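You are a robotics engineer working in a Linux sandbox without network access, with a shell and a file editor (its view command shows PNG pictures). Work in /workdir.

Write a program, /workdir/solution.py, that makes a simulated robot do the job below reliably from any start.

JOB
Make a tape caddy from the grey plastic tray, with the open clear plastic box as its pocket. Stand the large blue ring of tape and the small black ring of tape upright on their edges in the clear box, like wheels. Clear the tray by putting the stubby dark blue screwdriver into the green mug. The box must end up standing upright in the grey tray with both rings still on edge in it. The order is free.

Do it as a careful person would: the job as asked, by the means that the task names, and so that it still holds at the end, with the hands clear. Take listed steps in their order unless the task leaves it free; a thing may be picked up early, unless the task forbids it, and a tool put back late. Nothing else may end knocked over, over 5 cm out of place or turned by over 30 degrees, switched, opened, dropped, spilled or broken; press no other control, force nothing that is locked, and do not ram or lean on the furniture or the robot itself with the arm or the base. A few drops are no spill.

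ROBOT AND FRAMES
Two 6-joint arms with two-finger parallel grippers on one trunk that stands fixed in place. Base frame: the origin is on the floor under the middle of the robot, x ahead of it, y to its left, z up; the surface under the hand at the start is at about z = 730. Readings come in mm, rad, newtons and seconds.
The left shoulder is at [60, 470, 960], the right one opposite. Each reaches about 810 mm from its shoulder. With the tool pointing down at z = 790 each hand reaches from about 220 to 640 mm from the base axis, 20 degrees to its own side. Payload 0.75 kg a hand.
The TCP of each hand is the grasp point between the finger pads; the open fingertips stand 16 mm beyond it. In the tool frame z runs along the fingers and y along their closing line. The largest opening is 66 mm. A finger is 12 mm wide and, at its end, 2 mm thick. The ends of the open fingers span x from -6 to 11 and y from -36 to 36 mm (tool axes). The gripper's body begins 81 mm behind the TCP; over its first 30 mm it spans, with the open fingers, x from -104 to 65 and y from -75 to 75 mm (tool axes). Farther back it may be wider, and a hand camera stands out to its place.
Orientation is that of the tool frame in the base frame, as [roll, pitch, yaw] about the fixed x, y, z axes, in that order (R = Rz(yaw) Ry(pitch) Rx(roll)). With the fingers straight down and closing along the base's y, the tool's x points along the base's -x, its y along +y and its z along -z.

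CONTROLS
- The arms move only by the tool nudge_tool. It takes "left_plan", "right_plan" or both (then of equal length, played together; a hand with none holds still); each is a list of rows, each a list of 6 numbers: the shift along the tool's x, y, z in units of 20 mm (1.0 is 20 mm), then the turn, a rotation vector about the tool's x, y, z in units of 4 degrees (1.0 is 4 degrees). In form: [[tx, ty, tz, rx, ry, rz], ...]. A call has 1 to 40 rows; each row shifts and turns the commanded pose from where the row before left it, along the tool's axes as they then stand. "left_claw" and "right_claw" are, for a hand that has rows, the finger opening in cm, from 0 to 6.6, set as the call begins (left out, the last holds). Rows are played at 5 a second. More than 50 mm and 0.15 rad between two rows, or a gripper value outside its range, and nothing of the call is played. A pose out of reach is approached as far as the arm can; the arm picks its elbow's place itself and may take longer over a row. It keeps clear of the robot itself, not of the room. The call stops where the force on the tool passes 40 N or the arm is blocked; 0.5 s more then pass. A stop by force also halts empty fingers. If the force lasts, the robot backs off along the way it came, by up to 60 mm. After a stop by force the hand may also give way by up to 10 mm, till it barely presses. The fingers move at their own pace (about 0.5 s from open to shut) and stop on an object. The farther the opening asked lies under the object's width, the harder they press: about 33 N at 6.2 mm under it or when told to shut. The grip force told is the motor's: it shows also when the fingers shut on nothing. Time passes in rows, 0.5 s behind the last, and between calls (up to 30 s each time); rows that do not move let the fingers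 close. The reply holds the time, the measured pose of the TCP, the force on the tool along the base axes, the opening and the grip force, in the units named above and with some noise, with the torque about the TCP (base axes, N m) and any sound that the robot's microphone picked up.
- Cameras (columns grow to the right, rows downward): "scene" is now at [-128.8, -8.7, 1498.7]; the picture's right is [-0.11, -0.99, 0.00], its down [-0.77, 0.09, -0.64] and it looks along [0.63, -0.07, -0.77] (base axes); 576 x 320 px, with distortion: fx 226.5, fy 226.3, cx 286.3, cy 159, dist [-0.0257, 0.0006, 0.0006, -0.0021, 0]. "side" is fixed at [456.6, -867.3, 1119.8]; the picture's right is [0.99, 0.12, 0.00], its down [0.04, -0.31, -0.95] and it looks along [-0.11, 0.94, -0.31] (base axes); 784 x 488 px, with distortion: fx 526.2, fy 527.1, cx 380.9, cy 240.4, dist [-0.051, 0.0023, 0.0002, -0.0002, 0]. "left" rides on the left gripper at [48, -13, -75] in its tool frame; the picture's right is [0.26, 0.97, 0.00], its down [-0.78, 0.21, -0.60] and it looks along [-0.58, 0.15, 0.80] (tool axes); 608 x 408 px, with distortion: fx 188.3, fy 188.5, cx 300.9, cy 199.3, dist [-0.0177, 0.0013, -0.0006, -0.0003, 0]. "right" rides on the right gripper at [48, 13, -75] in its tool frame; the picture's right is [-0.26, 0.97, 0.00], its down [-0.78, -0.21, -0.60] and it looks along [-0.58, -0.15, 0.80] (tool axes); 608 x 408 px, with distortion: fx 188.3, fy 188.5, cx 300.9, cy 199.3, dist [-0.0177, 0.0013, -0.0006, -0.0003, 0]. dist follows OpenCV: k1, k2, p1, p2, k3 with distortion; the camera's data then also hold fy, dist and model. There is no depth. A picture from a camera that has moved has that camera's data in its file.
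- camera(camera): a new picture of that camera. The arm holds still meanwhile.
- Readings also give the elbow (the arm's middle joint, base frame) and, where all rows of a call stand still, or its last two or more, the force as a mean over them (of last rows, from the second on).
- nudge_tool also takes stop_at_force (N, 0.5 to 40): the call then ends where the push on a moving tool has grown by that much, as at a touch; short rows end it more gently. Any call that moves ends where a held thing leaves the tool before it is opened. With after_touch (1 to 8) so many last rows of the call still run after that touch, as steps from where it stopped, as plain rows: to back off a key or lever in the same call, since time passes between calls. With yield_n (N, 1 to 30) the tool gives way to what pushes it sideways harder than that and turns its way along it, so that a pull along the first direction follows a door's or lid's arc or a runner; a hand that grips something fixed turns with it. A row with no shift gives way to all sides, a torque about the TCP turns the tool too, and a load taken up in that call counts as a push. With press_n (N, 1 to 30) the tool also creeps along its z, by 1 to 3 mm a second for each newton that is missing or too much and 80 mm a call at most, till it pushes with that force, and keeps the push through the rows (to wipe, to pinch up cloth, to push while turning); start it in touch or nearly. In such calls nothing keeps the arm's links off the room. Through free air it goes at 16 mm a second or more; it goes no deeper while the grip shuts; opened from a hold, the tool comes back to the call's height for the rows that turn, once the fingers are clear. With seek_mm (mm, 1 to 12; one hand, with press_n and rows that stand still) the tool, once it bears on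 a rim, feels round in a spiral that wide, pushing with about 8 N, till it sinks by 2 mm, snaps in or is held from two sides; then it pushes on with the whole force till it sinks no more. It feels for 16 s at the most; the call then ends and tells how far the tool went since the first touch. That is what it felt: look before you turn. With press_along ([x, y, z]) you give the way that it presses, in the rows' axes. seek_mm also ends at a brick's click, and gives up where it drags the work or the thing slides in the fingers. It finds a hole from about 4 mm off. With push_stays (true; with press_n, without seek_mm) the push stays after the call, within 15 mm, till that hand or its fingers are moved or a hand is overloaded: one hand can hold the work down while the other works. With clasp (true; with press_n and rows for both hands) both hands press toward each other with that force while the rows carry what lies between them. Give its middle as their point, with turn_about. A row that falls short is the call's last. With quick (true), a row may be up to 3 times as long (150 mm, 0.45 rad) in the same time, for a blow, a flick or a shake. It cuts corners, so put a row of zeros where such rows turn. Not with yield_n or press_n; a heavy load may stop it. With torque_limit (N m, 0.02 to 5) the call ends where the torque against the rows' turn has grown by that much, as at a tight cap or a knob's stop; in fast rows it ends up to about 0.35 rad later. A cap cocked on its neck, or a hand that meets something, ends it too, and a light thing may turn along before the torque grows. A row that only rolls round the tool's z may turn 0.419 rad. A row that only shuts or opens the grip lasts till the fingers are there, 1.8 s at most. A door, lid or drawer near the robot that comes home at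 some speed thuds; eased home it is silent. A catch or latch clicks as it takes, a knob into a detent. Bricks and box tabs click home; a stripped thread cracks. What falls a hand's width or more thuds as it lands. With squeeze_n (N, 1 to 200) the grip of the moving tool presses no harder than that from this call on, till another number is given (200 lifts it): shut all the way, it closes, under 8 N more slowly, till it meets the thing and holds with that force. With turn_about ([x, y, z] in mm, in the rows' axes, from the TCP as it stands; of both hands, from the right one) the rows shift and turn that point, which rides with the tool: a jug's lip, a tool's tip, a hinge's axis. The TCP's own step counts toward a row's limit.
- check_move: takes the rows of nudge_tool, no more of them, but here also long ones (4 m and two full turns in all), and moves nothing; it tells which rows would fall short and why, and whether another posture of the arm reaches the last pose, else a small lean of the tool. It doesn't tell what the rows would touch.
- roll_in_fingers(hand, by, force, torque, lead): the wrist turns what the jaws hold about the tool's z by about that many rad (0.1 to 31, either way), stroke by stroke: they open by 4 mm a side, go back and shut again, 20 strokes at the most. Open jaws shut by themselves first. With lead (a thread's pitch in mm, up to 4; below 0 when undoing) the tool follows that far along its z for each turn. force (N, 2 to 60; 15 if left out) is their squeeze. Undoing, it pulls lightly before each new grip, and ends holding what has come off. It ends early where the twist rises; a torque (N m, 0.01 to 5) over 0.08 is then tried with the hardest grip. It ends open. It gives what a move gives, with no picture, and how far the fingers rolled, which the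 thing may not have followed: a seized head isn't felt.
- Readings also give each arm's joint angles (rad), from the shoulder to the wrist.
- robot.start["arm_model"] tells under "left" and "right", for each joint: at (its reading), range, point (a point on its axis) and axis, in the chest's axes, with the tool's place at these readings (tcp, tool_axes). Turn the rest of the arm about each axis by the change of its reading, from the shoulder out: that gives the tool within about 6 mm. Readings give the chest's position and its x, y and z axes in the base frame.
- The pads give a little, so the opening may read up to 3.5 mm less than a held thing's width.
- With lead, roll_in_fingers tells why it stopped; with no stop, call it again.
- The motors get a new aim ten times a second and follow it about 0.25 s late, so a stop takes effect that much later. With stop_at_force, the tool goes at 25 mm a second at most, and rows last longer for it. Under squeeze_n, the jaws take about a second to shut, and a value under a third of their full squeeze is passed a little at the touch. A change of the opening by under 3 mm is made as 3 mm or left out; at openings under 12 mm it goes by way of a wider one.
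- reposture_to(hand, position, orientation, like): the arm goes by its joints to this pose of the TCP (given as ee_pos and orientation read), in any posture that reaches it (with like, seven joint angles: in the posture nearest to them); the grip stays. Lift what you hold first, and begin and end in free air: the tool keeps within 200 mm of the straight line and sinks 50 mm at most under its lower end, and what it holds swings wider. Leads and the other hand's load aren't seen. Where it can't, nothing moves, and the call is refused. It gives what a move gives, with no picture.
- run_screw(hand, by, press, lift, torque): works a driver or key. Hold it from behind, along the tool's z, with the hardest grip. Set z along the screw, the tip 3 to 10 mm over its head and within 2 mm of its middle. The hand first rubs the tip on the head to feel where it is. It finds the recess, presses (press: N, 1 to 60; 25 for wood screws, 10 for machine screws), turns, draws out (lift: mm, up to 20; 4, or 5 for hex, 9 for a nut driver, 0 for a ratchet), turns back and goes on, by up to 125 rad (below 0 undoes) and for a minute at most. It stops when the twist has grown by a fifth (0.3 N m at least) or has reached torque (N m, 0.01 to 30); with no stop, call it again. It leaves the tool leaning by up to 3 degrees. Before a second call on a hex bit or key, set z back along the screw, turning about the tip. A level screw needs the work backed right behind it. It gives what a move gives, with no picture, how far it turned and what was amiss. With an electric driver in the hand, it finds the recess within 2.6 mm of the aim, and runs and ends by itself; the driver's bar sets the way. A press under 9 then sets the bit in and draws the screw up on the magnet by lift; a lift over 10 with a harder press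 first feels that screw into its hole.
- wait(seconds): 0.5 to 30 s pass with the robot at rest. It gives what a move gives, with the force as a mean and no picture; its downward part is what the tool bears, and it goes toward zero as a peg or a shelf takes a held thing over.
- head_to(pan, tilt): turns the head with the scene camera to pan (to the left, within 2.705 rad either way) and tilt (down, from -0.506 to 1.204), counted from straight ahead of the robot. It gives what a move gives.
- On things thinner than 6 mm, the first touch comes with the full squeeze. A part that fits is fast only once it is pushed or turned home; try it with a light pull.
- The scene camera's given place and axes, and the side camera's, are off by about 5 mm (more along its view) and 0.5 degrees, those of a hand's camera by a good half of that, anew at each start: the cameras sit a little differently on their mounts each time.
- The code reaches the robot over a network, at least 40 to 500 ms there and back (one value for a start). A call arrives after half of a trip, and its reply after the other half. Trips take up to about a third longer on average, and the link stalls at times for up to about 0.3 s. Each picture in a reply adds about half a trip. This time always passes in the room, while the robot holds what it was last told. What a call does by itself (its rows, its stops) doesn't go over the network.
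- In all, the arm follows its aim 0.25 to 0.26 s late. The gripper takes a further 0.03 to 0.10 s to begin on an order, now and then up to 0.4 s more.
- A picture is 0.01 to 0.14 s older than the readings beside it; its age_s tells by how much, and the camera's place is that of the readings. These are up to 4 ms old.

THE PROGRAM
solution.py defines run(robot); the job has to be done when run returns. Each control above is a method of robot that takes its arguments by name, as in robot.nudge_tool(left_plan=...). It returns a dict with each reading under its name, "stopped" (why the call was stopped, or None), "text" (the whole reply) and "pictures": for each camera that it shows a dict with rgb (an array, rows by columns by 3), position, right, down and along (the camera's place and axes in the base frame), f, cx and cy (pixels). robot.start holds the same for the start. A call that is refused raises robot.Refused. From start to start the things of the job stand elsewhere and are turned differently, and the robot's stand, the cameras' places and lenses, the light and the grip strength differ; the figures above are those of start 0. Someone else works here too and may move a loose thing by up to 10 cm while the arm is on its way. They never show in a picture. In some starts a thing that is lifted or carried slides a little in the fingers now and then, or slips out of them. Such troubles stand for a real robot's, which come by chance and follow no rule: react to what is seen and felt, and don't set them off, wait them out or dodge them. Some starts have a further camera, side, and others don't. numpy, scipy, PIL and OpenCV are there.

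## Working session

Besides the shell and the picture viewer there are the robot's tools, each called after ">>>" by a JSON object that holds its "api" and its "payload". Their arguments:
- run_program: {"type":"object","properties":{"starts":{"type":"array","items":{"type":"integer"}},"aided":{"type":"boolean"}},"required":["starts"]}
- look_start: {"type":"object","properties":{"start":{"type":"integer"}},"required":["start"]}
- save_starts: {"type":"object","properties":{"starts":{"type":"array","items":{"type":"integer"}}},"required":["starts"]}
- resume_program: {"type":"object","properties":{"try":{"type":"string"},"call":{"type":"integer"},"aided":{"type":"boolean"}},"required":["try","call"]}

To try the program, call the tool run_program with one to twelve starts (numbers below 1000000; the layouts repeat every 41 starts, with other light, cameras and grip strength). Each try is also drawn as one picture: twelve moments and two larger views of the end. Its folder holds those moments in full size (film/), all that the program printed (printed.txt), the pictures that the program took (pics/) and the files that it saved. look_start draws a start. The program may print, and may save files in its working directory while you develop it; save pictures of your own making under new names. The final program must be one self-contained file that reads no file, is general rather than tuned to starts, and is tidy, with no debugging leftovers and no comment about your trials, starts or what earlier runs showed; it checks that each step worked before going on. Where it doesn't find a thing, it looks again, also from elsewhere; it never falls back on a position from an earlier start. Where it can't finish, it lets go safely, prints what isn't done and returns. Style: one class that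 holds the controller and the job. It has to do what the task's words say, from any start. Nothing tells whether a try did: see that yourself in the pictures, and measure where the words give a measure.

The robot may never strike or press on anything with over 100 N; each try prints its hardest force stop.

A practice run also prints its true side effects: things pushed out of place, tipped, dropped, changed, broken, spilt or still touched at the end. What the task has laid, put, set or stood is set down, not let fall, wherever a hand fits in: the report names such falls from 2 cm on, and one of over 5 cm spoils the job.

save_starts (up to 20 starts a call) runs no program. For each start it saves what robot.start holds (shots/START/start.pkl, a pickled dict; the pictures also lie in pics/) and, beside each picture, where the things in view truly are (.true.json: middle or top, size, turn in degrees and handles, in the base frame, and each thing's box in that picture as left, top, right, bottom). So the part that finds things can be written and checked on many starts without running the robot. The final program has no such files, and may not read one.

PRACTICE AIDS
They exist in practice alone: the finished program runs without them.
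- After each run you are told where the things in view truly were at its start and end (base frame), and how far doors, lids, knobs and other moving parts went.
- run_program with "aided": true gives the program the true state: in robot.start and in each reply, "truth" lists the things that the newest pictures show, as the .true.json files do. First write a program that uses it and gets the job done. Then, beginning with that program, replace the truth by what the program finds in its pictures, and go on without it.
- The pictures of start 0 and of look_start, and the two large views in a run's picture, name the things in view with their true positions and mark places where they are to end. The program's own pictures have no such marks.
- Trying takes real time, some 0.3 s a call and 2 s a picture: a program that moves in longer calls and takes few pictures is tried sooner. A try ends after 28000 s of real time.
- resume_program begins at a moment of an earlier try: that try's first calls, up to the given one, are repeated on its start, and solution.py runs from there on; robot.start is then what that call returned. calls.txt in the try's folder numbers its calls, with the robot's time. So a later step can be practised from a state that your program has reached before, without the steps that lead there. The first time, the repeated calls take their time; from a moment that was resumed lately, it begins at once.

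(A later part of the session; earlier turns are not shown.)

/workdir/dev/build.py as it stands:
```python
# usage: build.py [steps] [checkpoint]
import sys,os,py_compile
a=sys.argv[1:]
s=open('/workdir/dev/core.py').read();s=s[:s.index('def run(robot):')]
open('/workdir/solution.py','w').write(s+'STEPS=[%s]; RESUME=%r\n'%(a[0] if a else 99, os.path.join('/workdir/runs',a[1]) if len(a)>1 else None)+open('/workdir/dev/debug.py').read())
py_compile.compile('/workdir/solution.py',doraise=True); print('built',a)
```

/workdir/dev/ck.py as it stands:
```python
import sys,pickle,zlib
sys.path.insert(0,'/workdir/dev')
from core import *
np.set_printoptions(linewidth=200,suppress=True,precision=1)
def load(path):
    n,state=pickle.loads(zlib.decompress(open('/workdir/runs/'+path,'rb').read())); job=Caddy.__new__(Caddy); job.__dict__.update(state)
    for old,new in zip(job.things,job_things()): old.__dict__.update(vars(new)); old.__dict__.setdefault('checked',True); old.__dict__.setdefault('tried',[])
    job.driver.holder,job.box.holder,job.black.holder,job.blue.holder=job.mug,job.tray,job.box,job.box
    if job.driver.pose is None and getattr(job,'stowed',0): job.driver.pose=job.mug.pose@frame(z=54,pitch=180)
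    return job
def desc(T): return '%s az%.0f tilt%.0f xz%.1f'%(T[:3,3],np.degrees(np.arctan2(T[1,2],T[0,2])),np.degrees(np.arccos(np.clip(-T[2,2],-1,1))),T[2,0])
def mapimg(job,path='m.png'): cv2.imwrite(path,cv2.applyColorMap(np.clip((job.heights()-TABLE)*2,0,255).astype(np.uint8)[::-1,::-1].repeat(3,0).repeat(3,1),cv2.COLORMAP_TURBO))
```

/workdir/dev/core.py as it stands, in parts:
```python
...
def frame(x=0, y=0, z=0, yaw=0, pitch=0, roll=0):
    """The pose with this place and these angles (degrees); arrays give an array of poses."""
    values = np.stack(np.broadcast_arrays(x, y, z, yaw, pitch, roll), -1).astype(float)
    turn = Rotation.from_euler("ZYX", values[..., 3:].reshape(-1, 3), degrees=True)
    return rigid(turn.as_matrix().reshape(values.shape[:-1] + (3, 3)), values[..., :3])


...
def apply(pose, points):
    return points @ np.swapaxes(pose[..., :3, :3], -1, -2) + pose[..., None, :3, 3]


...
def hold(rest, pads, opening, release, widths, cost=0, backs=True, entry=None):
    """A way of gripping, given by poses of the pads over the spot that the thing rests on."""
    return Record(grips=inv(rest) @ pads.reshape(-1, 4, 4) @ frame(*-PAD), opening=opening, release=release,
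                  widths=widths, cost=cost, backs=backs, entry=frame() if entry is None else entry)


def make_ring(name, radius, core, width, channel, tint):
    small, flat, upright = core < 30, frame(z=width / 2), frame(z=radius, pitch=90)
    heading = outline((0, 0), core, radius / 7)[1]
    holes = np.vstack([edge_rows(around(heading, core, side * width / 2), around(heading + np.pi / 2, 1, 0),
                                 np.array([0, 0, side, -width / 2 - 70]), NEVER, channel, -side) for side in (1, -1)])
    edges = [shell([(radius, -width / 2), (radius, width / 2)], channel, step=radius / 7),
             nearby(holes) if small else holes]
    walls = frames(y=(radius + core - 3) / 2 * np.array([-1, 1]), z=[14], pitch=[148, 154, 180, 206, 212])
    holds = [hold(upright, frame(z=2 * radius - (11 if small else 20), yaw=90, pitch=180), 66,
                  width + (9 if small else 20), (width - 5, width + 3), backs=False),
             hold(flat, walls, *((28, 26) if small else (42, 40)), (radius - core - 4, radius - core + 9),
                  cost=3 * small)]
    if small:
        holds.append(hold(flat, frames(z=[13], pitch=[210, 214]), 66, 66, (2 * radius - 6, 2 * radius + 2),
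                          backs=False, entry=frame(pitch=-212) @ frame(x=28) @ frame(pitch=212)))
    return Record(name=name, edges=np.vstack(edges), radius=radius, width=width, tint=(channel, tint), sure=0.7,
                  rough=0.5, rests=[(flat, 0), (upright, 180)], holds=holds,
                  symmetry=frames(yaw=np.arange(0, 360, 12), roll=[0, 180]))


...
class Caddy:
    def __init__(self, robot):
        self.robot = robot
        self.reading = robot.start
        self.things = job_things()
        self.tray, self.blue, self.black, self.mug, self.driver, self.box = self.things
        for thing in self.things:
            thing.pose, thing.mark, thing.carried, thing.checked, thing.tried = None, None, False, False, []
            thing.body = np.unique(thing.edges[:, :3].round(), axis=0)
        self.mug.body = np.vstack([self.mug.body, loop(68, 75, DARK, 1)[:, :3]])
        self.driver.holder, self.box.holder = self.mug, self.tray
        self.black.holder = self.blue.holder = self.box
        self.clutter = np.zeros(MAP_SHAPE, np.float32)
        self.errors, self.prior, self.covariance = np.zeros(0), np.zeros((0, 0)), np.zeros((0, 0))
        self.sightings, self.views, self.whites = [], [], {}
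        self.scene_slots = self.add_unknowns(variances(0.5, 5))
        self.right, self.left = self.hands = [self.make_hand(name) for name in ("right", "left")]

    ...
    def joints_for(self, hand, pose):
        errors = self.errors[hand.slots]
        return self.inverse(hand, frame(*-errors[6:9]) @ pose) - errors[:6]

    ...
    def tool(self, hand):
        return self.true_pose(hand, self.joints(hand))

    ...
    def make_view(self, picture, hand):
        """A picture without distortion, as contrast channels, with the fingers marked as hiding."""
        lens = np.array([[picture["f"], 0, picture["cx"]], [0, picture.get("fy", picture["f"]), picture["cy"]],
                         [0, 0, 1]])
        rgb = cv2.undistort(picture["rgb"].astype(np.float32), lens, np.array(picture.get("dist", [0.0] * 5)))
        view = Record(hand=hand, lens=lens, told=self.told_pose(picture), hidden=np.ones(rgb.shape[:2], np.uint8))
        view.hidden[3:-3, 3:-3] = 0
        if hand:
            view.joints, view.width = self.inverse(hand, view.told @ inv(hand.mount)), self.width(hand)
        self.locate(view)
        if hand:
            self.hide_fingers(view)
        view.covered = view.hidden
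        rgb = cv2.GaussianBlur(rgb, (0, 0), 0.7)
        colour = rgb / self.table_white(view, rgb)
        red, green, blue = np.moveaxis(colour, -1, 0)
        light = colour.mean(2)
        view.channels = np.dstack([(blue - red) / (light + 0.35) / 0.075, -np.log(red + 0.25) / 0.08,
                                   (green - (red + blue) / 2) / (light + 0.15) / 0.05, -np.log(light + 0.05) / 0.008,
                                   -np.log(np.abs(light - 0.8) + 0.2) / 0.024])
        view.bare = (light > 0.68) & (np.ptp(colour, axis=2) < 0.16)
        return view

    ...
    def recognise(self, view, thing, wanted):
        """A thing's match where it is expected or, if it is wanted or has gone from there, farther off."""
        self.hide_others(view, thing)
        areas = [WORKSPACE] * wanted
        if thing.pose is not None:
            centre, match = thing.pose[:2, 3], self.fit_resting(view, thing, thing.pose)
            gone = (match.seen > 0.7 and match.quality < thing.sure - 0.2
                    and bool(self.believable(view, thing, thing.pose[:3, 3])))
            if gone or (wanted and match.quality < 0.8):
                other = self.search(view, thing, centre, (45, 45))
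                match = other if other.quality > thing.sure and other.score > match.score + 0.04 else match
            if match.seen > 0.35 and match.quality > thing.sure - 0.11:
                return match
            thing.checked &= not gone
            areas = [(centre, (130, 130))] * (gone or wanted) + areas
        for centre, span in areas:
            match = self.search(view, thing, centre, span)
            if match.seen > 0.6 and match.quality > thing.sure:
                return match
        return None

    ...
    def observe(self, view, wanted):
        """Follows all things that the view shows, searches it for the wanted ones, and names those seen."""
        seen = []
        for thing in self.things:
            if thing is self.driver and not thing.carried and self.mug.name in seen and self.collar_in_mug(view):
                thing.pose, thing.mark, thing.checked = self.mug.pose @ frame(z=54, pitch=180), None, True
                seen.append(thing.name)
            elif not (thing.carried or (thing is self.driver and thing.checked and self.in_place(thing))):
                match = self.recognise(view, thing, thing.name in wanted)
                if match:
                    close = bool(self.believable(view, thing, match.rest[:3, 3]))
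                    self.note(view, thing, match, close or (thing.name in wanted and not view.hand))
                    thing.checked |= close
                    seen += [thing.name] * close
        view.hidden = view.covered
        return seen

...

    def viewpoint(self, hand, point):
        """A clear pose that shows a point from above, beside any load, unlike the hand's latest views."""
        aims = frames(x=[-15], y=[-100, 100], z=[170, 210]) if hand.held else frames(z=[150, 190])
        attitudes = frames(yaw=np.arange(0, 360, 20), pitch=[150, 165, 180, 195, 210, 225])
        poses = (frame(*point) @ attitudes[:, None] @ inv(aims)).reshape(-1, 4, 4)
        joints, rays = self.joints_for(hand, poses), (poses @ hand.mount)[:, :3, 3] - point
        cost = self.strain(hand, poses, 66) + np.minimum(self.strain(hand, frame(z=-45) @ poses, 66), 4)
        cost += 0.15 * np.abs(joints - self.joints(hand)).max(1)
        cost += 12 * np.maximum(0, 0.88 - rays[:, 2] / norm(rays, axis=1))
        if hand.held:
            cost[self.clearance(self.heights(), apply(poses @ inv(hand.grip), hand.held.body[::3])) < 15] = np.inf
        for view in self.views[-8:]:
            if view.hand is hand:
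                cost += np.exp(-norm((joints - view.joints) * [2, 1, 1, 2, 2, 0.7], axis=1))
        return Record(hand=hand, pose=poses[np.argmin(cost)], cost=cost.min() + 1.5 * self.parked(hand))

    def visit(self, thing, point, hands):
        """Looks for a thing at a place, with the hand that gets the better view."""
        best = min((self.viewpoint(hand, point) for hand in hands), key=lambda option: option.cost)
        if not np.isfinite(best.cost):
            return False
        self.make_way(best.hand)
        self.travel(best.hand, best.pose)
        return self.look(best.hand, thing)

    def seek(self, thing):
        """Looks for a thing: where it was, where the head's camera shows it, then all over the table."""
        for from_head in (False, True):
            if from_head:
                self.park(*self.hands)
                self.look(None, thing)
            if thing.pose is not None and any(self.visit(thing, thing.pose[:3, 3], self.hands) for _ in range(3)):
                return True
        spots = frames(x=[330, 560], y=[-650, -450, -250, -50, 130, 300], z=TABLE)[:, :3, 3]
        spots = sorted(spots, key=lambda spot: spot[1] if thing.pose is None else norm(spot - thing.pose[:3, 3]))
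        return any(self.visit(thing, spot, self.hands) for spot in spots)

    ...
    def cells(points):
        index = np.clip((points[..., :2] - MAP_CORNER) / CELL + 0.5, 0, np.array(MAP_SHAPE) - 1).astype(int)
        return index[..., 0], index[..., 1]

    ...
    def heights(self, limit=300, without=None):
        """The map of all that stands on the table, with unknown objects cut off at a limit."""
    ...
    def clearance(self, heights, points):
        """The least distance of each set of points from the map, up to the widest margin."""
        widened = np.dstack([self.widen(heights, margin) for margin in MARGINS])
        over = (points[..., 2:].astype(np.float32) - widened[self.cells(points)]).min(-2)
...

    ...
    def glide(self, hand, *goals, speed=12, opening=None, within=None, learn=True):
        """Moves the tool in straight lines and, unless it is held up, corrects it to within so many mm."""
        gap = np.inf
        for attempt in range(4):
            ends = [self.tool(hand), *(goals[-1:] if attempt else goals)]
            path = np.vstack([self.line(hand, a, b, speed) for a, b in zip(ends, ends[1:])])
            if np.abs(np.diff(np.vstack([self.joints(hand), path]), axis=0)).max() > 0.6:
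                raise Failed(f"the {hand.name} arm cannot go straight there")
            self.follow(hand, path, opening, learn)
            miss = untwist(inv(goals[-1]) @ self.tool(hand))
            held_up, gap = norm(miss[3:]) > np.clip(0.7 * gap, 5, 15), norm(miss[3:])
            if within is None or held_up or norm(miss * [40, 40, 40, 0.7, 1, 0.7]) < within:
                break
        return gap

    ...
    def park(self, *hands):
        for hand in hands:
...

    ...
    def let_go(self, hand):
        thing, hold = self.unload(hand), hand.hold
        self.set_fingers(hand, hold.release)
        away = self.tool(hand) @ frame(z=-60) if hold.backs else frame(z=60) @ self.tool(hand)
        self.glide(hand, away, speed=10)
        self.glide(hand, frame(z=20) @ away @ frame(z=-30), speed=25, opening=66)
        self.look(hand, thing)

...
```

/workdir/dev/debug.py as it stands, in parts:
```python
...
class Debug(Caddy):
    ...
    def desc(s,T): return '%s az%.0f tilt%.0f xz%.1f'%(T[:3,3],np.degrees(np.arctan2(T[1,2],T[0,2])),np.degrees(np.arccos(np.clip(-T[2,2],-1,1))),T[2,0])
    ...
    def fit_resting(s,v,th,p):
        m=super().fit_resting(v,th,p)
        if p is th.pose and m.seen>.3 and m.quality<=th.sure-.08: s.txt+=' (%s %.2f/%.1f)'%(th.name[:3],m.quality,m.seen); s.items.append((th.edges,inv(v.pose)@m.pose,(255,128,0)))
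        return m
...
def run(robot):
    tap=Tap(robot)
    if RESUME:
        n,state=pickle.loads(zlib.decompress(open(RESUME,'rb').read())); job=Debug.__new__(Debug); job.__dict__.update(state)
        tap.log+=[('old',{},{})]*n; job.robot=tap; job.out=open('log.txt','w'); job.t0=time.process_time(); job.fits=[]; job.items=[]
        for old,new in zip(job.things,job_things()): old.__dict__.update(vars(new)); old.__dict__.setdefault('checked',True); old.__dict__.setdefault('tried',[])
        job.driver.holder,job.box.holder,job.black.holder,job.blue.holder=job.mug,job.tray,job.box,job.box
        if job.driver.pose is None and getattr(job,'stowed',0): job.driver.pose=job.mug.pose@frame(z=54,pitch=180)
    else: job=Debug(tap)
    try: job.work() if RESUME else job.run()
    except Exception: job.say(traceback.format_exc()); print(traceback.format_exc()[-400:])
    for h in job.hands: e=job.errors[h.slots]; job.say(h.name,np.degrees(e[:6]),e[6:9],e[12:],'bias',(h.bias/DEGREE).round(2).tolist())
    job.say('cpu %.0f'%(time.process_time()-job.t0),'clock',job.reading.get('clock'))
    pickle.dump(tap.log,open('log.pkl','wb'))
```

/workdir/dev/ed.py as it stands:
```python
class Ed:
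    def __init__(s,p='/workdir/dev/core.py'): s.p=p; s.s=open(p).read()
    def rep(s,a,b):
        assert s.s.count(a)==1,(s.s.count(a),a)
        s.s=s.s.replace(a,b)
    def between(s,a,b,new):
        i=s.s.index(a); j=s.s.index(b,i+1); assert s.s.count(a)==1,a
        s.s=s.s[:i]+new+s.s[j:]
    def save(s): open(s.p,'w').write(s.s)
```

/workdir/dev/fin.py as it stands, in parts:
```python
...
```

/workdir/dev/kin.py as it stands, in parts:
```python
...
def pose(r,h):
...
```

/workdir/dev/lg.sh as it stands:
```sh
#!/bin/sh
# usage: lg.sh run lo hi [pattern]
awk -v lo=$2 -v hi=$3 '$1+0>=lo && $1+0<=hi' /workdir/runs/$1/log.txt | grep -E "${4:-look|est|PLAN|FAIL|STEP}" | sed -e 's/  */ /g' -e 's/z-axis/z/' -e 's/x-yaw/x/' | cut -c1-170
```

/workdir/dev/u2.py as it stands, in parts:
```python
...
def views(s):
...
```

View /workdir/dev/m.png

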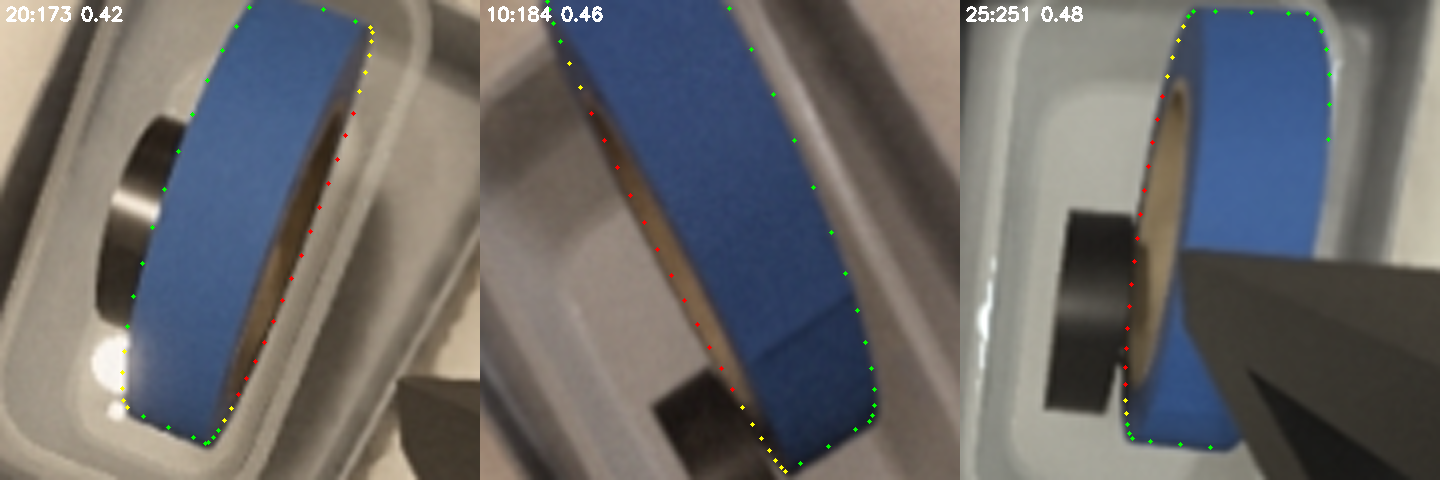

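```bash
cd /workdir/dev; export OMP_NUM_THREADS=1; cp core.py bak/core_016.py; python3 - <<'EOF'
from ed import Ed
e=Ed()
e.rep('''        view.channels = np.dstack([(blue - red) / (light + 0.35) / 0.075, -np.log(red + 0.25) / 0.08,
''','''        view.channels = np.dstack([np.maximum(blue - red, 0) / (light + 0.35) / 0.075, -np.log(red + 0.25) / 0.08,
''')
e.rep('''tint=(channel, tint), sure=0.7,
                  rough=0.5,''','''tint=(channel, tint),
                  sure=0.82 if small else 0.7, rough=0.5,''')
# glide: always allow the corrections
e.rep('''        gap = np.inf
        for attempt in range(4):''','''        for attempt in range(4):''')
e.rep('''            held_up, gap = norm(miss[3:]) > np.clip(0.7 * gap, 5, 15), norm(miss[3:])
            if within is None or held_up or norm(miss * [40, 40, 40, 0.7, 1, 0.7]) < within:
                break
        return gap''','''            if within is None or norm(miss[3:]) > 15 or norm(miss * [40, 40, 40, 0.7, 1, 0.7]) < within:
                break
        return norm(miss[3:])''')
e.rep("away = self.tool(hand) @ frame(z=-60) if hold.backs","away = frame(z=12) @ self.tool(hand) @ frame(z=-60) if hold.backs")
# no far search while the thing's own place is hidden
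e.rep('''            thing.checked &= not gone
            areas =''','''            thing.checked, thing.lost = thing.checked and not gone, thing.lost or gone
            if match.seen < 0.5 and not thing.lost:
                return None
            areas =''')
e.rep('''                    thing.checked |= close
''','''                    thing.checked, thing.lost = thing.checked or close, thing.lost and not close
''')
e.rep('''            thing.pose, thing.mark, thing.carried, thing.checked, thing.tried = None, None, False, False, []
''','''            thing.pose, thing.mark, thing.tried = None, None, []
            thing.carried, thing.checked, thing.lost = False, False, False
''')
e.rep('''            if from_head:
                self.park(*self.hands)
''','''            if from_head:
                thing.lost = True
                self.park(*self.hands)
''')
e.rep('''    def viewpoint(self, hand, point):''','''    def viewpoint(self, hand, thing, point):''')
e.rep('''        if hand.held:
            cost[self.clearance(self.heights(), apply(poses''','''        sight = point + rays[:, None] * np.linspace(0.1, 0.5, 17)[:, None]
        cost += 1.5 * (self.heights(0, thing)[self.cells(sight)] > sight[..., 2] + 20).any(1)
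        if hand.held:
            cost[self.clearance(self.heights(), apply(poses''')
e.rep("best = min((self.viewpoint(hand, point) for hand in hands)","best = min((self.viewpoint(hand, thing, point) for hand in hands)")
e.save()
for f in ('debug.py','ck.py'):
    s=open(f).read().replace("old.__dict__.setdefault('tried',[])","old.__dict__.setdefault('tried',[]); old.__dict__.setdefault('lost',False)").replace("m.quality<=th.sure-.08","m.quality<=th.sure-.11"); open(f,'w').write(s)
EOF
python3 b3.py blue;  python3 b3.py screw | grep -A1 -E "^hand |^scene "; cat > vp.py <<'EOF'
from ck import *
for p in sys.argv[1:]:
    job=load(p); th=job.black
    for k in range(3):
        o=job.viewpoint(job.right,th,th.pose[:3,3]); r=(o.pose@job.right.mount)[:3,3]-th.pose[:3,3]; print(p,desc(o.pose),'%.1f'%o.cost,'ray',r,'blue at',(job.blue.pose-th.pose)[:3,3]); job.views.append(Record(hand=job.right,joints=job.joints_for(job.right,o.pose)))
EOF
python3 vp.py 016_start25/ck209.pkl 016_start22/ck176.pkl
```

```text
hand 81 Q [0.86 0.94 1.   1.   1.  ]
    20:6 0.86/1.00 394,-89,741 | 14:47 0.90/1.00 360,89,741 | 10:18 0.91/0.95 414,28,742
hand-false 4 Q [0.6  0.6  0.61 0.65 0.66]
    17:6 0.66/0.62 715,-23,786 | 25:255 0.61/1.00 663,80,785
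hand-in 28 Q [0.51 0.58 0.67 0.98 1.  ]
    20:173 0.51/1.00 612,-214,794 | 10:184 0.54/0.88 668,-209,792 | 25:236 0.56/1.00 618,-161,795
scene 13 Q [0.98 0.98 1.   1.   1.  ]
    24:4 0.98/1.00 277,37,743 | 18:4 0.98/1.00 299,-101,743 | 13:4 0.99/1.00 466,-37,743
scene-false 5 Q [0.58 0.58 0.59 0.62 0.63]
    22:4 0.63/1.00 678,66,786 | 13:4 0.60/1.00 684,68,786 | 25:228 0.59/0.70 585,-161,794 | 27:4 0.59/1.00 680,-28,785 | 24:4 0.58/1.00 629,66,785
scene-in 2 Q [0.67 0.67 0.68 0.68 0.68]
    25:246 0.67/0.57 615,-164,792 | 25:228 0.68/0.57 615,-164,792
hand 58 Q [0.65 0.73 0.84 0.9  0.95]
    17:21 0.65/0.50 662,-250,750 | 20:21 0.66/0.94 613,-200,751 | 24:27 0.68/0.72 605,-148,749
--
scene 13 Q [0.65 0.7  0.78 0.81 0.83]
    24:4 0.65/1.00 609,-149,750 | 10:4 0.69/1.00 658,-199,750 | 22:4 0.72/1.00 658,-149,750
016_start25/ck209.pkl [ 569.8 -150.4  913.8] az20 tilt15 xz-0.3 1.2 ray [-102.3  -24.4  204.7] blue at [ 19.9 -25.8  25. ]
016_start25/ck209.pkl [ 531.3 -137.1  898.8] az-0 tilt30 xz0.5 0.9 ray [-70.9 -12.1 218.6] blue at [ 19.9 -25.8  25. ]
016_start25/ck209.pkl [ 517.  -104.6  933.4] az-20 tilt30 xz0.5 1.2 ray [-89.6  19.8 253.3] blue at [ 19.9 -25.8  25. ]
016_start22/ck176.pkl [ 563.7 -168.8  952.4] az0 tilt15 xz-0.3 1.0 ray [-115.6   13.4  243.1] blue at [31.7  9.1 25. ]
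016_start22/ck176.pkl [ 523.6 -136.3  933.4] az-20 tilt30 xz0.5 0.9 ray [-89.3  18.2 253.7] blue at [31.7  9.1 25. ]
016_start22/ck176.pkl [ 540.1 -229.9  933.4] az40 tilt30 xz0.5 1.1 ray [-60.4 -68.2 253.7] blue at [31.7  9.1 25. ]
```

```bash
cd /workdir/dev; python3 - <<'EOF'
from ed import Ed
e=Ed()
e.rep("cost=1.0 * wrong_side","cost=2.0 * wrong_side")
e.save()
EOF
python3 build.py
```

```text
built []
```

>>> {"api": "run_program", "payload": {"starts": [47,58,69,91,102,124,135,146,28,29], "aided": true}}

```text
start 47: the program ran to its end; ended at 1175 s after 453 calls; force stops 0; side effects: none; picture: runs/019_start47/film.png
truly, at the start (base frame, mm): masking tape middle [444.0, 79.0, 742.0], turned 89.0 degrees; spares box top [365.0, -247.0, 734.0], turned 101.0 degrees; insulating tape middle [536.0, -449.0, 739.0], turned 75.0 degrees; stubby screwdriver middle [660.0, -200.0, 750.0], turned -180.0 degrees; mug middle [574.0, 229.0, 777.0], turned 171.0 degrees; spares box middle [365.0, -247.0, 760.0], turned 101.0 degrees; ball tray top [660.0, -200.0, 734.0], turned -90.0 degrees; lid middle [400.0, -500.0, 748.0], turned -180.0 degrees; usb stick middle [636.0, -375.0, 734.0], turned -110.0 degrees; ball tray middle [660.0, -200.0, 746.0], turned -90.0 degrees; sponge middle [595.0, 80.0, 746.0]
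truly, at the end (base frame, mm): masking tape middle [640.0, -206.0, 788.0], turned -25.0 degrees; spares box top [648.0, -220.0, 738.0], turned -14.0 degrees; insulating tape middle [642.0, -199.0, 768.0], turned -9.0 degrees; stubby screwdriver middle [602.0, 230.0, 784.0], turned 32.0 degrees; mug middle [574.0, 229.0, 777.0], turned 171.0 degrees; spares box middle [648.0, -220.0, 764.0], turned -14.0 degrees; ball tray top [660.0, -201.0, 734.0], turned -90.0 degrees; lid middle [400.0, -500.0, 748.0], turned -180.0 degrees
truly, parts that move: top pedestal drawer slides from 0 (shut) to 455 (open) mm: 0 at the start, 0 to 0 on the way, 0 at the end; space bar slides from 0 (shut) to 1 (open) mm: -0 at the start, -0 to -0 on the way, -0 at the end; laptop lid turns from 0 (shut) to 135 (open) degrees: 122.3 at the start, 122.3 to 122.3 on the way, 122.3 at the end; enter key slides from 0 (shut) to 1 (open) mm: -0 at the start, -0 to -0 on the way, -0 at the end; laptop power button slides from 0 (shut) to 1 (open) mm: -0 at the start, -0 to -0 on the way, -0 at the end
something is in the way of the black ring
something is in the way of the black ring
something is in the way of the black ring
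not done: the black ring is not seen to stand in the box
not done: the blue ring is not seen to stand in the box

start 58: the program ran to its end; ended at 389 s after 168 calls; force stops 0; side effects: none; picture: runs/019_start58/film.png
truly, at the start (base frame, mm): masking tape middle [468.0, -3.0, 742.0], turned 21.0 degrees; spares box top [402.0, -269.0, 734.0], turned -60.0 degrees; insulating tape middle [527.0, -433.0, 739.0], turned -80.0 degrees; stubby screwdriver middle [660.0, -250.0, 750.0], turned 180.0 degrees; mug middle [589.0, 216.0, 777.0], turned -90.0 degrees; spares box middle [402.0, -269.0, 760.0], turned -60.0 degrees; ball tray top [660.0, -250.0, 734.0], turned -90.0 degrees; lid middle [400.0, -550.0, 748.0], turned 180.0 degrees; usb stick middle [636.0, -425.0, 734.0], turned -110.0 degrees; ball tray middle [660.0, -250.0, 746.0], turned -90.0 degrees; sponge middle [595.0, 30.0, 746.0]
truly, at the end (base frame, mm): masking tape middle [646.0, -290.0, 792.0], turned 167.0 degrees; spares box top [646.0, -270.0, 738.0], turned 163.0 degrees; insulating tape middle [616.0, -248.0, 769.0], turned -14.0 degrees; stubby screwdriver middle [594.0, 239.0, 784.0], turned 38.0 degrees; mug middle [589.0, 216.0, 777.0], turned -90.0 degrees; spares box middle [646.0, -270.0, 764.0], turned 163.0 degrees; ball tray top [660.0, -251.0, 734.0], turned -90.0 degrees; lid middle [400.0, -550.0, 748.0], turned 180.0 degrees
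truly, parts that move: top pedestal drawer slides from 0 (shut) to 455 (open) mm: 0 at the start, 0 to 0 on the way, 0 at the end

start 69: the program ran to its end; ended at 480 s after 181 calls; force stops 0; side effects: none; picture: runs/019_start69/film.png
truly, at the start (base frame, mm): masking tape middle [357.0, 26.0, 742.0], turned 180.0 degrees; spares box top [404.0, -279.0, 734.0], turned -85.0 degrees; insulating tape middle [541.0, -412.0, 739.0], turned -116.0 degrees; stubby screwdriver middle [660.0, -200.0, 750.0], turned 180.0 degrees; mug middle [537.0, 272.0, 777.0], turned 127.0 degrees; spares box middle [404.0, -279.0, 760.0], turned -85.0 degrees; ball tray top [660.0, -200.0, 734.0], turned -90.0 degrees; sponge middle [595.0, 80.0, 746.0]; ball tube cap middle [710.0, 20.0, 868.0], turned 180.0 degrees; lid middle [400.0, -500.0, 748.0], turned 180.0 degrees; ball tube middle [710.0, 20.0, 797.0], turned 180.0 degrees
truly, at the end (base frame, mm): masking tape middle [657.0, -216.0, 792.0], turned -1.0 degrees; spares box top [654.0, -203.0, 738.0], turned 179.0 degrees; insulating tape middle [646.0, -186.0, 769.0], turned 179.0 degrees; stubby screwdriver middle [554.0, 262.0, 784.0], turned 55.0 degrees; mug middle [537.0, 272.0, 777.0], turned 127.0 degrees; spares box middle [654.0, -203.0, 764.0], turned 179.0 degrees; ball tray top [660.0, -201.0, 734.0], turned -90.0 degrees; lid middle [400.0, -500.0, 748.0], turned 180.0 degrees
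truly, parts that move: top pedestal drawer slides from 0 (shut) to 455 (open) mm: 0 at the start, 0 to 0 on the way, 0 at the end; middle pedestal drawer slides from 0 (shut) to 455 (open) mm: 0 at the start, 0 to 0 on the way, 0 at the end

start 91: the program ran to its end; ended at 475 s after 176 calls; force stops 0; side effects: none; picture: runs/019_start91/film.png
truly, at the start (base frame, mm): masking tape middle [354.0, -35.0, 742.0], turned 68.0 degrees; spares box top [384.0, -266.0, 734.0], turned 102.0 degrees; insulating tape middle [503.0, -284.0, 739.0], turned 160.0 degrees; stubby screwdriver middle [660.0, -150.0, 750.0], turned 180.0 degrees; mug middle [596.0, 310.0, 777.0], turned 69.0 degrees; spares box middle [384.0, -266.0, 760.0], turned 102.0 degrees; ball tray top [660.0, -150.0, 734.0], turned -90.0 degrees; sponge middle [595.0, 130.0, 746.0]; lid middle [400.0, -450.0, 748.0], turned 180.0 degrees; ball tube cap middle [710.0, 70.0, 868.0], turned 180.0 degrees; ball tube middle [710.0, 70.0, 797.0], turned 180.0 degrees
truly, at the end (base frame, mm): masking tape middle [662.0, -162.0, 792.0], turned 179.0 degrees; spares box top [653.0, -143.0, 738.0], turned -9.0 degrees; insulating tape middle [660.0, -133.0, 769.0], turned 175.0 degrees; stubby screwdriver middle [596.0, 300.0, 784.0], turned 45.0 degrees; mug middle [596.0, 310.0, 777.0], turned 69.0 degrees; spares box middle [653.0, -143.0, 764.0], turned -9.0 degrees; ball tray top [660.0, -152.0, 734.0], turned -90.0 degrees; lid middle [400.0, -450.0, 748.0], turned 180.0 degrees
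truly, parts that move: top pedestal drawer slides from 0 (shut) to 455 (open) mm: 0 at the start, 0 to 0 on the way, 0 at the end

start 102: the program ran to its end; ended at 414 s after 176 calls; force stops 0; side effects: none; picture: runs/019_start102/film.png
truly, at the start (base frame, mm): masking tape middle [395.0, -88.0, 742.0], turned 132.0 degrees; spares box top [289.0, -327.0, 734.0], turned 114.0 degrees; insulating tape middle [452.0, -389.0, 739.0], turned -132.0 degrees; stubby screwdriver middle [610.0, -200.0, 750.0], turned 180.0 degrees; mug middle [498.0, 232.0, 777.0], turned -86.0 degrees; spares box middle [289.0, -327.0, 760.0], turned 114.0 degrees; ball tray top [610.0, -200.0, 734.0], turned -90.0 degrees; sponge middle [545.0, 80.0, 746.0]; ball tube cap middle [660.0, 20.0, 868.0], turned 180.0 degrees; lid middle [350.0, -500.0, 748.0], turned 180.0 degrees; usb stick middle [586.0, -375.0, 734.0], turned -110.0 degrees; ball tube middle [660.0, 20.0, 797.0], turned 180.0 degrees; ball tray middle [610.0, -200.0, 746.0], turned -90.0 degrees
truly, at the end (base frame, mm): masking tape middle [613.0, -206.0, 792.0], turned 1.0 degrees; spares box top [604.0, -195.0, 738.0], turned 178.0 degrees; insulating tape middle [613.0, -177.0, 768.0], turned -167.0 degrees; stubby screwdriver middle [502.0, 255.0, 783.0], turned 82.0 degrees; mug middle [500.0, 230.0, 777.0], turned -86.0 degrees; spares box middle [604.0, -195.0, 764.0], turned 178.0 degrees; ball tray top [610.0, -202.0, 734.0], turned -90.0 degrees; lid middle [350.0, -500.0, 748.0], turned 180.0 degrees
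truly, parts that move: space bar slides from 0 (shut) to 1 (open) mm: -0 at the start, -0 to -0 on the way, -0 at the end

start 124: the program ran to its end; ended at 458 s after 182 calls; force stops 0; side effects: none; picture: runs/019_start124/film.png
truly, at the start (base frame, mm): masking tape middle [466.0, -44.0, 742.0], turned -12.0 degrees; spares box top [472.0, -245.0, 734.0], turned 89.0 degrees; insulating tape middle [545.0, -378.0, 739.0], turned 6.0 degrees; stubby screwdriver middle [660.0, -200.0, 750.0], turned 180.0 degrees; mug middle [493.0, 242.0, 777.0], turned -153.0 degrees; spares box middle [472.0, -245.0, 760.0], turned 89.0 degrees; ball tray top [660.0, -200.0, 734.0], turned -90.0 degrees; lid middle [400.0, -500.0, 748.0], turned 180.0 degrees; sponge middle [595.0, 80.0, 746.0]
truly, at the end (base frame, mm): masking tape middle [634.0, -224.0, 792.0], turned 158.0 degrees; spares box top [648.0, -210.0, 738.0], turned 165.0 degrees; insulating tape middle [650.0, -195.0, 769.0], turned 167.0 degrees; stubby screwdriver middle [510.0, 242.0, 784.0], turned -85.0 degrees; mug middle [493.0, 242.0, 777.0], turned -153.0 degrees; spares box middle [648.0, -210.0, 764.0], turned 165.0 degrees; ball tray top [663.0, -199.0, 734.0], turned -90.0 degrees; lid middle [400.0, -500.0, 748.0], turned 180.0 degrees
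truly, parts that move: top pedestal drawer slides from 0 (shut) to 455 (open) mm: 0 at the start, 0 to 0 on the way, 0 at the end

start 135: the program ran to its end; ended at 496 s after 202 calls; force stops 0; side effects: none; picture: runs/019_start135/film.png
truly, at the start (base frame, mm): masking tape middle [402.0, -13.0, 742.0], turned -47.0 degrees; spares box top [373.0, -283.0, 734.0], turned -140.0 degrees; insulating tape middle [514.0, -433.0, 739.0], turned -112.0 degrees; stubby screwdriver middle [660.0, -250.0, 750.0], turned -180.0 degrees; mug middle [630.0, 214.0, 777.0], turned -16.0 degrees; spares box middle [373.0, -283.0, 760.0], turned -140.0 degrees; ball tray top [660.0, -250.0, 734.0], turned -90.0 degrees; sponge middle [595.0, 30.0, 746.0]; ball tube cap middle [710.0, -30.0, 868.0], turned -180.0 degrees; lid middle [400.0, -550.0, 748.0], turned -180.0 degrees; ball tube middle [710.0, -30.0, 797.0], turned -180.0 degrees
truly, at the end (base frame, mm): masking tape middle [661.0, -265.0, 793.0], turned 174.0 degrees; spares box top [653.0, -249.0, 738.0], turned -6.0 degrees; insulating tape middle [622.0, -234.0, 769.0], turned -4.0 degrees; stubby screwdriver middle [627.0, 225.0, 781.0], turned 31.0 degrees; mug middle [630.0, 212.0, 777.0], turned -15.0 degrees; spares box middle [653.0, -249.0, 764.0], turned -6.0 degrees; ball tray top [660.0, -250.0, 734.0], turned -90.0 degrees; lid middle [400.0, -550.0, 748.0], turned -180.0 degrees
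truly, parts that move: top pedestal drawer slides from 0 (shut) to 455 (open) mm: 0 at the start, 0 to 0 on the way, 0 at the end
the screwdriver slipped out of the fingers
the screwdriver slipped out of the fingers

start 146: the program ran to its end; ended at 459 s after 183 calls; force stops 0; side effects: none; picture: runs/019_start146/film.png
truly, at the start (base frame, mm): masking tape middle [378.0, -58.0, 742.0], turned -88.0 degrees; spares box top [377.0, -229.0, 734.0], turned 33.0 degrees; insulating tape middle [410.0, -362.0, 739.0], turned 82.0 degrees; stubby screwdriver middle [610.0, -200.0, 750.0], turned -180.0 degrees; mug middle [543.0, 206.0, 777.0], turned -154.0 degrees; spares box middle [377.0, -229.0, 760.0], turned 33.0 degrees; ball tray top [610.0, -200.0, 734.0], turned -90.0 degrees; lid middle [350.0, -500.0, 748.0], turned -180.0 degrees; sponge middle [545.0, 80.0, 746.0]; usb stick middle [586.0, -375.0, 734.0], turned -110.0 degrees; ball tray middle [610.0, -200.0, 746.0], turned -90.0 degrees; ball tube cap middle [660.0, 20.0, 868.0], turned -180.0 degrees; ball tube middle [660.0, 20.0, 797.0], turned -180.0 degrees
truly, at the end (base frame, mm): masking tape middle [619.0, -210.0, 794.0], turned -6.0 degrees; spares box top [607.0, -198.0, 738.0], turned 173.0 degrees; insulating tape middle [633.0, -184.0, 769.0], turned -7.0 degrees; stubby screwdriver middle [562.0, 209.0, 783.0], turned -84.0 degrees; mug middle [543.0, 207.0, 777.0], turned -155.0 degrees; spares box middle [607.0, -198.0, 764.0], turned 173.0 degrees; ball tray top [610.0, -200.0, 734.0], turned -90.0 degrees; lid middle [350.0, -500.0, 748.0], turned -180.0 degrees
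the screwdriver has moved

start 28: the program ran to its end; ended at 473 s after 186 calls; force stops 0; side effects: none; picture: runs/019_start28/film.png
truly, at the start (base frame, mm): masking tape middle [357.0, 26.0, 742.0], turned 180.0 degrees; spares box top [404.0, -279.0, 734.0], turned -84.0 degrees; insulating tape middle [541.0, -412.0, 739.0], turned -116.0 degrees; stubby screwdriver middle [660.0, -200.0, 750.0], turned -180.0 degrees; mug middle [537.0, 272.0, 777.0], turned 127.0 degrees; spares box middle [404.0, -279.0, 760.0], turned -84.0 degrees; ball tray top [660.0, -200.0, 734.0], turned -90.0 degrees; sponge middle [595.0, 80.0, 746.0]; ball tube cap middle [710.0, 20.0, 868.0], turned -180.0 degrees; ball tube middle [710.0, 20.0, 797.0], turned -180.0 degrees
truly, at the end (base frame, mm): masking tape middle [655.0, -206.0, 794.0], turned -8.0 degrees; spares box top [655.0, -191.0, 738.0], turned 169.0 degrees; insulating tape middle [665.0, -179.0, 768.0], turned 176.0 degrees; stubby screwdriver middle [551.0, 264.0, 783.0], turned 67.0 degrees; mug middle [537.0, 272.0, 777.0], turned 127.0 degrees; spares box middle [655.0, -191.0, 764.0], turned 169.0 degrees; ball tray top [660.0, -202.0, 734.0], turned -90.0 degrees; lid middle [400.0, -500.0, 748.0], turned -180.0 degrees
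truly, parts that move: top pedestal drawer slides from 0 (shut) to 455 (open) mm: 0 at the start, 0 to 0 on the way, 0 at the end

start 29: the program ran to its end; ended at 429 s after 189 calls; force stops 0; side effects: none; picture: runs/019_start29/film.png
truly, at the start (base frame, mm): masking tape middle [349.0, -76.0, 742.0], turned 6.0 degrees; spares box top [357.0, -299.0, 734.0], turned 140.0 degrees; insulating tape middle [525.0, -497.0, 739.0], turned -117.0 degrees; stubby screwdriver middle [610.0, -250.0, 750.0], turned 180.0 degrees; mug middle [504.0, 195.0, 777.0], turned -171.0 degrees; spares box middle [357.0, -299.0, 760.0], turned 140.0 degrees; ball tray top [610.0, -250.0, 734.0], turned -90.0 degrees; sponge middle [545.0, 30.0, 746.0]; ball tube cap middle [660.0, -30.0, 868.0], turned 180.0 degrees; ball tube middle [660.0, -30.0, 797.0], turned 180.0 degrees
truly, at the end (base frame, mm): masking tape middle [613.0, -275.0, 794.0], turned -177.0 degrees; spares box top [610.0, -255.0, 738.0], turned 2.0 degrees; insulating tape middle [613.0, -240.0, 769.0], turned -177.0 degrees; stubby screwdriver middle [528.0, 201.0, 784.0], turned 42.0 degrees; mug middle [504.0, 195.0, 777.0], turned -171.0 degrees; spares box middle [610.0, -255.0, 764.0], turned 2.0 degrees; ball tray top [610.0, -251.0, 734.0], turned -90.0 degrees; lid middle [350.0, -550.0, 748.0], turned 180.0 degrees
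truly, parts that move: space bar slides from 0 (shut) to 1 (open) mm: -0 at the start, -0 to -0 on the way, -0 at the end
the blue ring is not where it was
```

```bash
cd /workdir/dev; python3 fin.py 019 | cut -c1-130; python3 gap.py 019 | sed -e 's/  */ /g'; ./lg.sh 019_start58 140 168 "glide|fingers|look|est|PLAN" | cut -c1-150
```

```text
019_start28 box tilt 0 | bla [ 8. 14.] z768 tilt 90 | blu [  3. -15.] z794 tilt 90 | cpu 42 clock 472.5 fails []
019_start29 box tilt 0 | bla [ 4. 15.] z769 tilt 90 | blu [  2. -20.] z794 tilt 90 | cpu 48 clock 428.6 fails ['156']
019_start47 box tilt 0 | bla [-11.  19.] z768 tilt 90 | blu [-11.  12.] z788 tilt 48 | cpu 128 clock 1174.7 fails ['157', '165', '
019_start58 box tilt 0 | bla [-35.  12.] z769 tilt 90 | blu [  6. -19.] z792 tilt 90 | cpu 43 clock 388.8 fails []
019_start69 box tilt 0 | bla [-8. 17.] z769 tilt 90 | blu [  3. -13.] z792 tilt 90 | cpu 43 clock 479.5 fails []
019_start91 box tilt 0 | bla [ 5. 11.] z769 tilt 90 | blu [ 12. -17.] z792 tilt 90 | cpu 43 clock 475.3 fails []
019_start102 box tilt 0 | bla [ 8. 18.] z768 tilt 90 | blu [  9. -11.] z792 tilt 90 | cpu 44 clock 414.4 fails []
019_start124 box tilt 0 | bla [-2. 15.] z769 tilt 90 | blu [-10. -17.] z792 tilt 90 | cpu 45 clock 457.8 fails []
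019_start135 box tilt 0 | bla [-32.  12.] z769 tilt 90 | blu [ 10. -15.] z793 tilt 90 | cpu 49 clock 495.6 fails ['58', '58', '70'
019_start146 box tilt 0 | bla [24. 17.] z769 tilt 90 | blu [ 13. -10.] z794 tilt 90 | cpu 46 clock 458.5 fails ['54']
019_start28 [ 687.2 -216.2 829. ] az57 tilt71 xz0.6 yz0.76 rim 3.3 black 16.1 strain 1.1 moved [-3. 0.] 0.0
019_start29 [ 650.5 -271.3 823.1] az70 tilt66 xz0.7 yz0.58 rim 4.2 black 15.2 strain 0.8 moved [ 4. -11.] 4.0
019_start47 [ 685.9 -223.2 832.6] az60 tilt70 xz0.6 yz0.76 rim 7.1 black 23.5 strain 0.3 moved [-20. 3.] -20.0
019_start58 [ 688.5 -276.6 830.9] az58 tilt70 xz0.6 yz0.75 rim 6.0 black 35.6 strain 0.6 moved [ -9. -31.] -6.0
019_start69 [ 679. -220.8 836.2] az68 tilt79 xz0.4 yz0.88 rim 5.1 black 23.1 strain 1.2 moved [ 2. -1.] 0.0
019_start91 [ 687.4 -175. 833.8] az60 tilt70 xz0.6 yz0.75 rim 9.1 black 19.5 strain 0.1 moved [ 4. -2.] 3.0
019_start102 [ 649.7 -213.5 823.5] az68 tilt67 xz0.7 yz0.62 rim 3.1 black 14.8 strain 1.1 moved [4. 0.] 2.0
019_start124 [ 688.9 -218.1 832.5] az58 tilt72 xz0.6 yz0.74 rim 6.7 black 21.5 strain 0.4 moved [-21. -17.] -12.0
019_start135 [ 692.3 -272.8 831.3] az58 tilt72 xz0.6 yz0.76 rim 5.5 black 35.2 strain 0.7 moved [ 5. -1.] 0.0
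019_start146 [ 647.5 -221.8 821.2] az63 tilt64 xz0.7 yz0.56 rim 4.0 black 12.5 strain 0.7 moved [11. -2.] -1.0
141 glide r [424.3 -24.3 786.3] az84 tilt32 xz-0.5 err [ 0.2 -1.6 -0.3] [0.2 0.2 0.6] n2 F [-12. -12.3 6.2] w 66.0
142 look r ['blu'] blu* 0.82/0.8 mug~ 0.71/1.0
142 est [472.9 -6. 742.8] z -81.6 0.1 x -4.6 | true [468.0, -3.0, 742.0] 21.0 0 [730.0, 755.0]
143 glide r [424.3 -16.4 774.4] az84 tilt32 xz-0.5 err [-1. -0.5 -0.5] [ 0. 0.3 -0. ] n1 F [-12.1 -12.3 6.6] w 42.0
144 glide r [425.8 -2.7 752.4] az84 tilt32 xz-0.5 err [ 1.8 -1.1 0.5] [0.1 0.3 0.5] n1 F [-12.7 -15.7 6.8] w 41.9
145 fingers 0 18.5 [428.8 -2.7 753. ]
146 glide r [428.8 -2.7 788. ] az84 tilt32 xz-0.5 err [-0.4 -2.7 -4.6] [ 0.2 0.7 -0.4] n1 F [ 14.5 13. -10.6] w 18.5
147 look r [] HELD 0.75/0.5 n1 rot[ 0.9 -0.4 0.5] sh[-0.5 0.7 -3.8] w18.5
147 est [474.7 -11.8 776.7] z 147.9 1.0 x 82.7 | true [470.0, -8.0, 774.0] 18.0 1 [760.0, 788.0]
150 look r ['box'] HELD 0.76/0.5 n1 rot[-0.2 -0.1 0.1] sh[-0.1 0.2 0.2] w18.5 [box?45 0.00/0.0]
150 est [ 659.7 -252.8 734. ] z -130.0 0.1 x -6.9 | true [654.0, -246.0, 764.0] 172.0 0 [734.0, 795.0]
150 est [ 658.3 -263.2 873.4] z -97.0 90.7 x -6.4 | true [655.0, -259.0, 872.0] 172.0 90 [802.0, 941.0]
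152 look r ['box'] HELD 0.90/0.6 n1 rot[ 0.4 -0.2 -0.3] sh[ 0.1 -0.3 0.1] w18.4 tra 0.94/0.7 bla 0.93/1.0 [box?45 0.75/0.9] box 0.75/0.9
152 est [ 659.3 -252.4 734. ] z -146.8 0.2 x -7.4 | true [654.0, -246.0, 764.0] 172.0 0 [734.0, 795.0]
152 est [ 512.1 -255.5 941.8] z -78.7 32.0 x -80.3 | true [509.0, -251.0, 940.0] -147.0 31 [891.0, 989.0]
154 look r ['box'] HELD 0.75/0.5 n1 rot[-0.4 0. 0.2] sh[-0.2 0.3 0.2] w18.4
154 est [ 659.3 -252.4 734. ] z -146.8 0.2 x -7.4 | true [654.0, -246.0, 764.0] 172.0 0 [734.0, 795.0]
154 est [ 658.2 -262.4 872.9] z -97.7 90.5 x -7.3 | true [655.0, -258.0, 871.0] 172.0 90 [802.0, 941.0]
156 glide r [ 687.3 -275.6 894.2] az58 tilt70 xz0.6 err [ 1.1 -1.1 -1.2] [-0.1 -0.3 0.4] n2 F [-17.5 -0.1 3.3] w 18.4
157 glide r [ 687.3 -275.6 876.2] az58 tilt70 xz0.6 err [ 0.4 -0.1 0.1] [ 0. -0.2 0.1] n1 F [-8.9 -1.2 4.1] w 18.4
159 glide r [ 687.3 -275.6 856.2] az58 tilt70 xz0.6 err [-0.1 -0.3 0.7] [-0. 0.2 -0.1] n2 F [-3. 0.6 -7.1] w 18.4
160 glide r [ 687.3 -275.6 836.2] az58 tilt70 xz0.6 err [-0.5 0.4 -0.6] [-0.2 0. 0.1] n1 F [-20.3 -2.7 6.8] w 18.4
161 glide r [ 687.3 -275.6 829.7] az58 tilt70 xz0.6 err [ 0.1 0.3 -0.1] [-0.1 -0.1 0.3] n1 F [-22.4 -0.6 6.1] w 18.4
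162 fingers 40 40.4 [ 687.9 -275.3 829.9]
163 glide r [ 657.7 -323.1 862.2] az58 tilt70 xz0.6 err [0. 1.6 1. ] [-0.1 0.2 0.2] n1 F [ 21.3 1.7 -10.3] w 40.6
164 glide r [ 642.6 -347. 892.3] az58 tilt70 xz0.6 err [-0.1 0.8 3.6] [-0.2 0.2 -0.4] n1 F [19.5 -0.6 -9.2] w 65.5
165 look r ['blu'] tra 0.88/0.5 (blu 0.14/0.7) [blu?45 0.75/0.6] blu* 0.75/0.6 (bla 0.24/0.5) (box 0.21/0.6)
165 est [ 653.4 -292.1 789.9] z 74.9 90.0 x -17.2 | true [646.0, -291.0, 793.0] 163.0 91 [724.0, 862.0]
167 look r ['box'] tra 0.86/0.6 blu 0.63/1.0 (bla 0.23/1.0) [bla?45 0.99/1.0] bla* 0.99/1.0 (box 0.24/0.7) [box?45 0.64/0.7] box* 0.64/0.7
167 est [ 648.7 -274.8 734. ] z -18.0 0.0 x -17.5 | true [646.0, -270.0, 764.0] 163.0 0 [734.0, 795.0]
```

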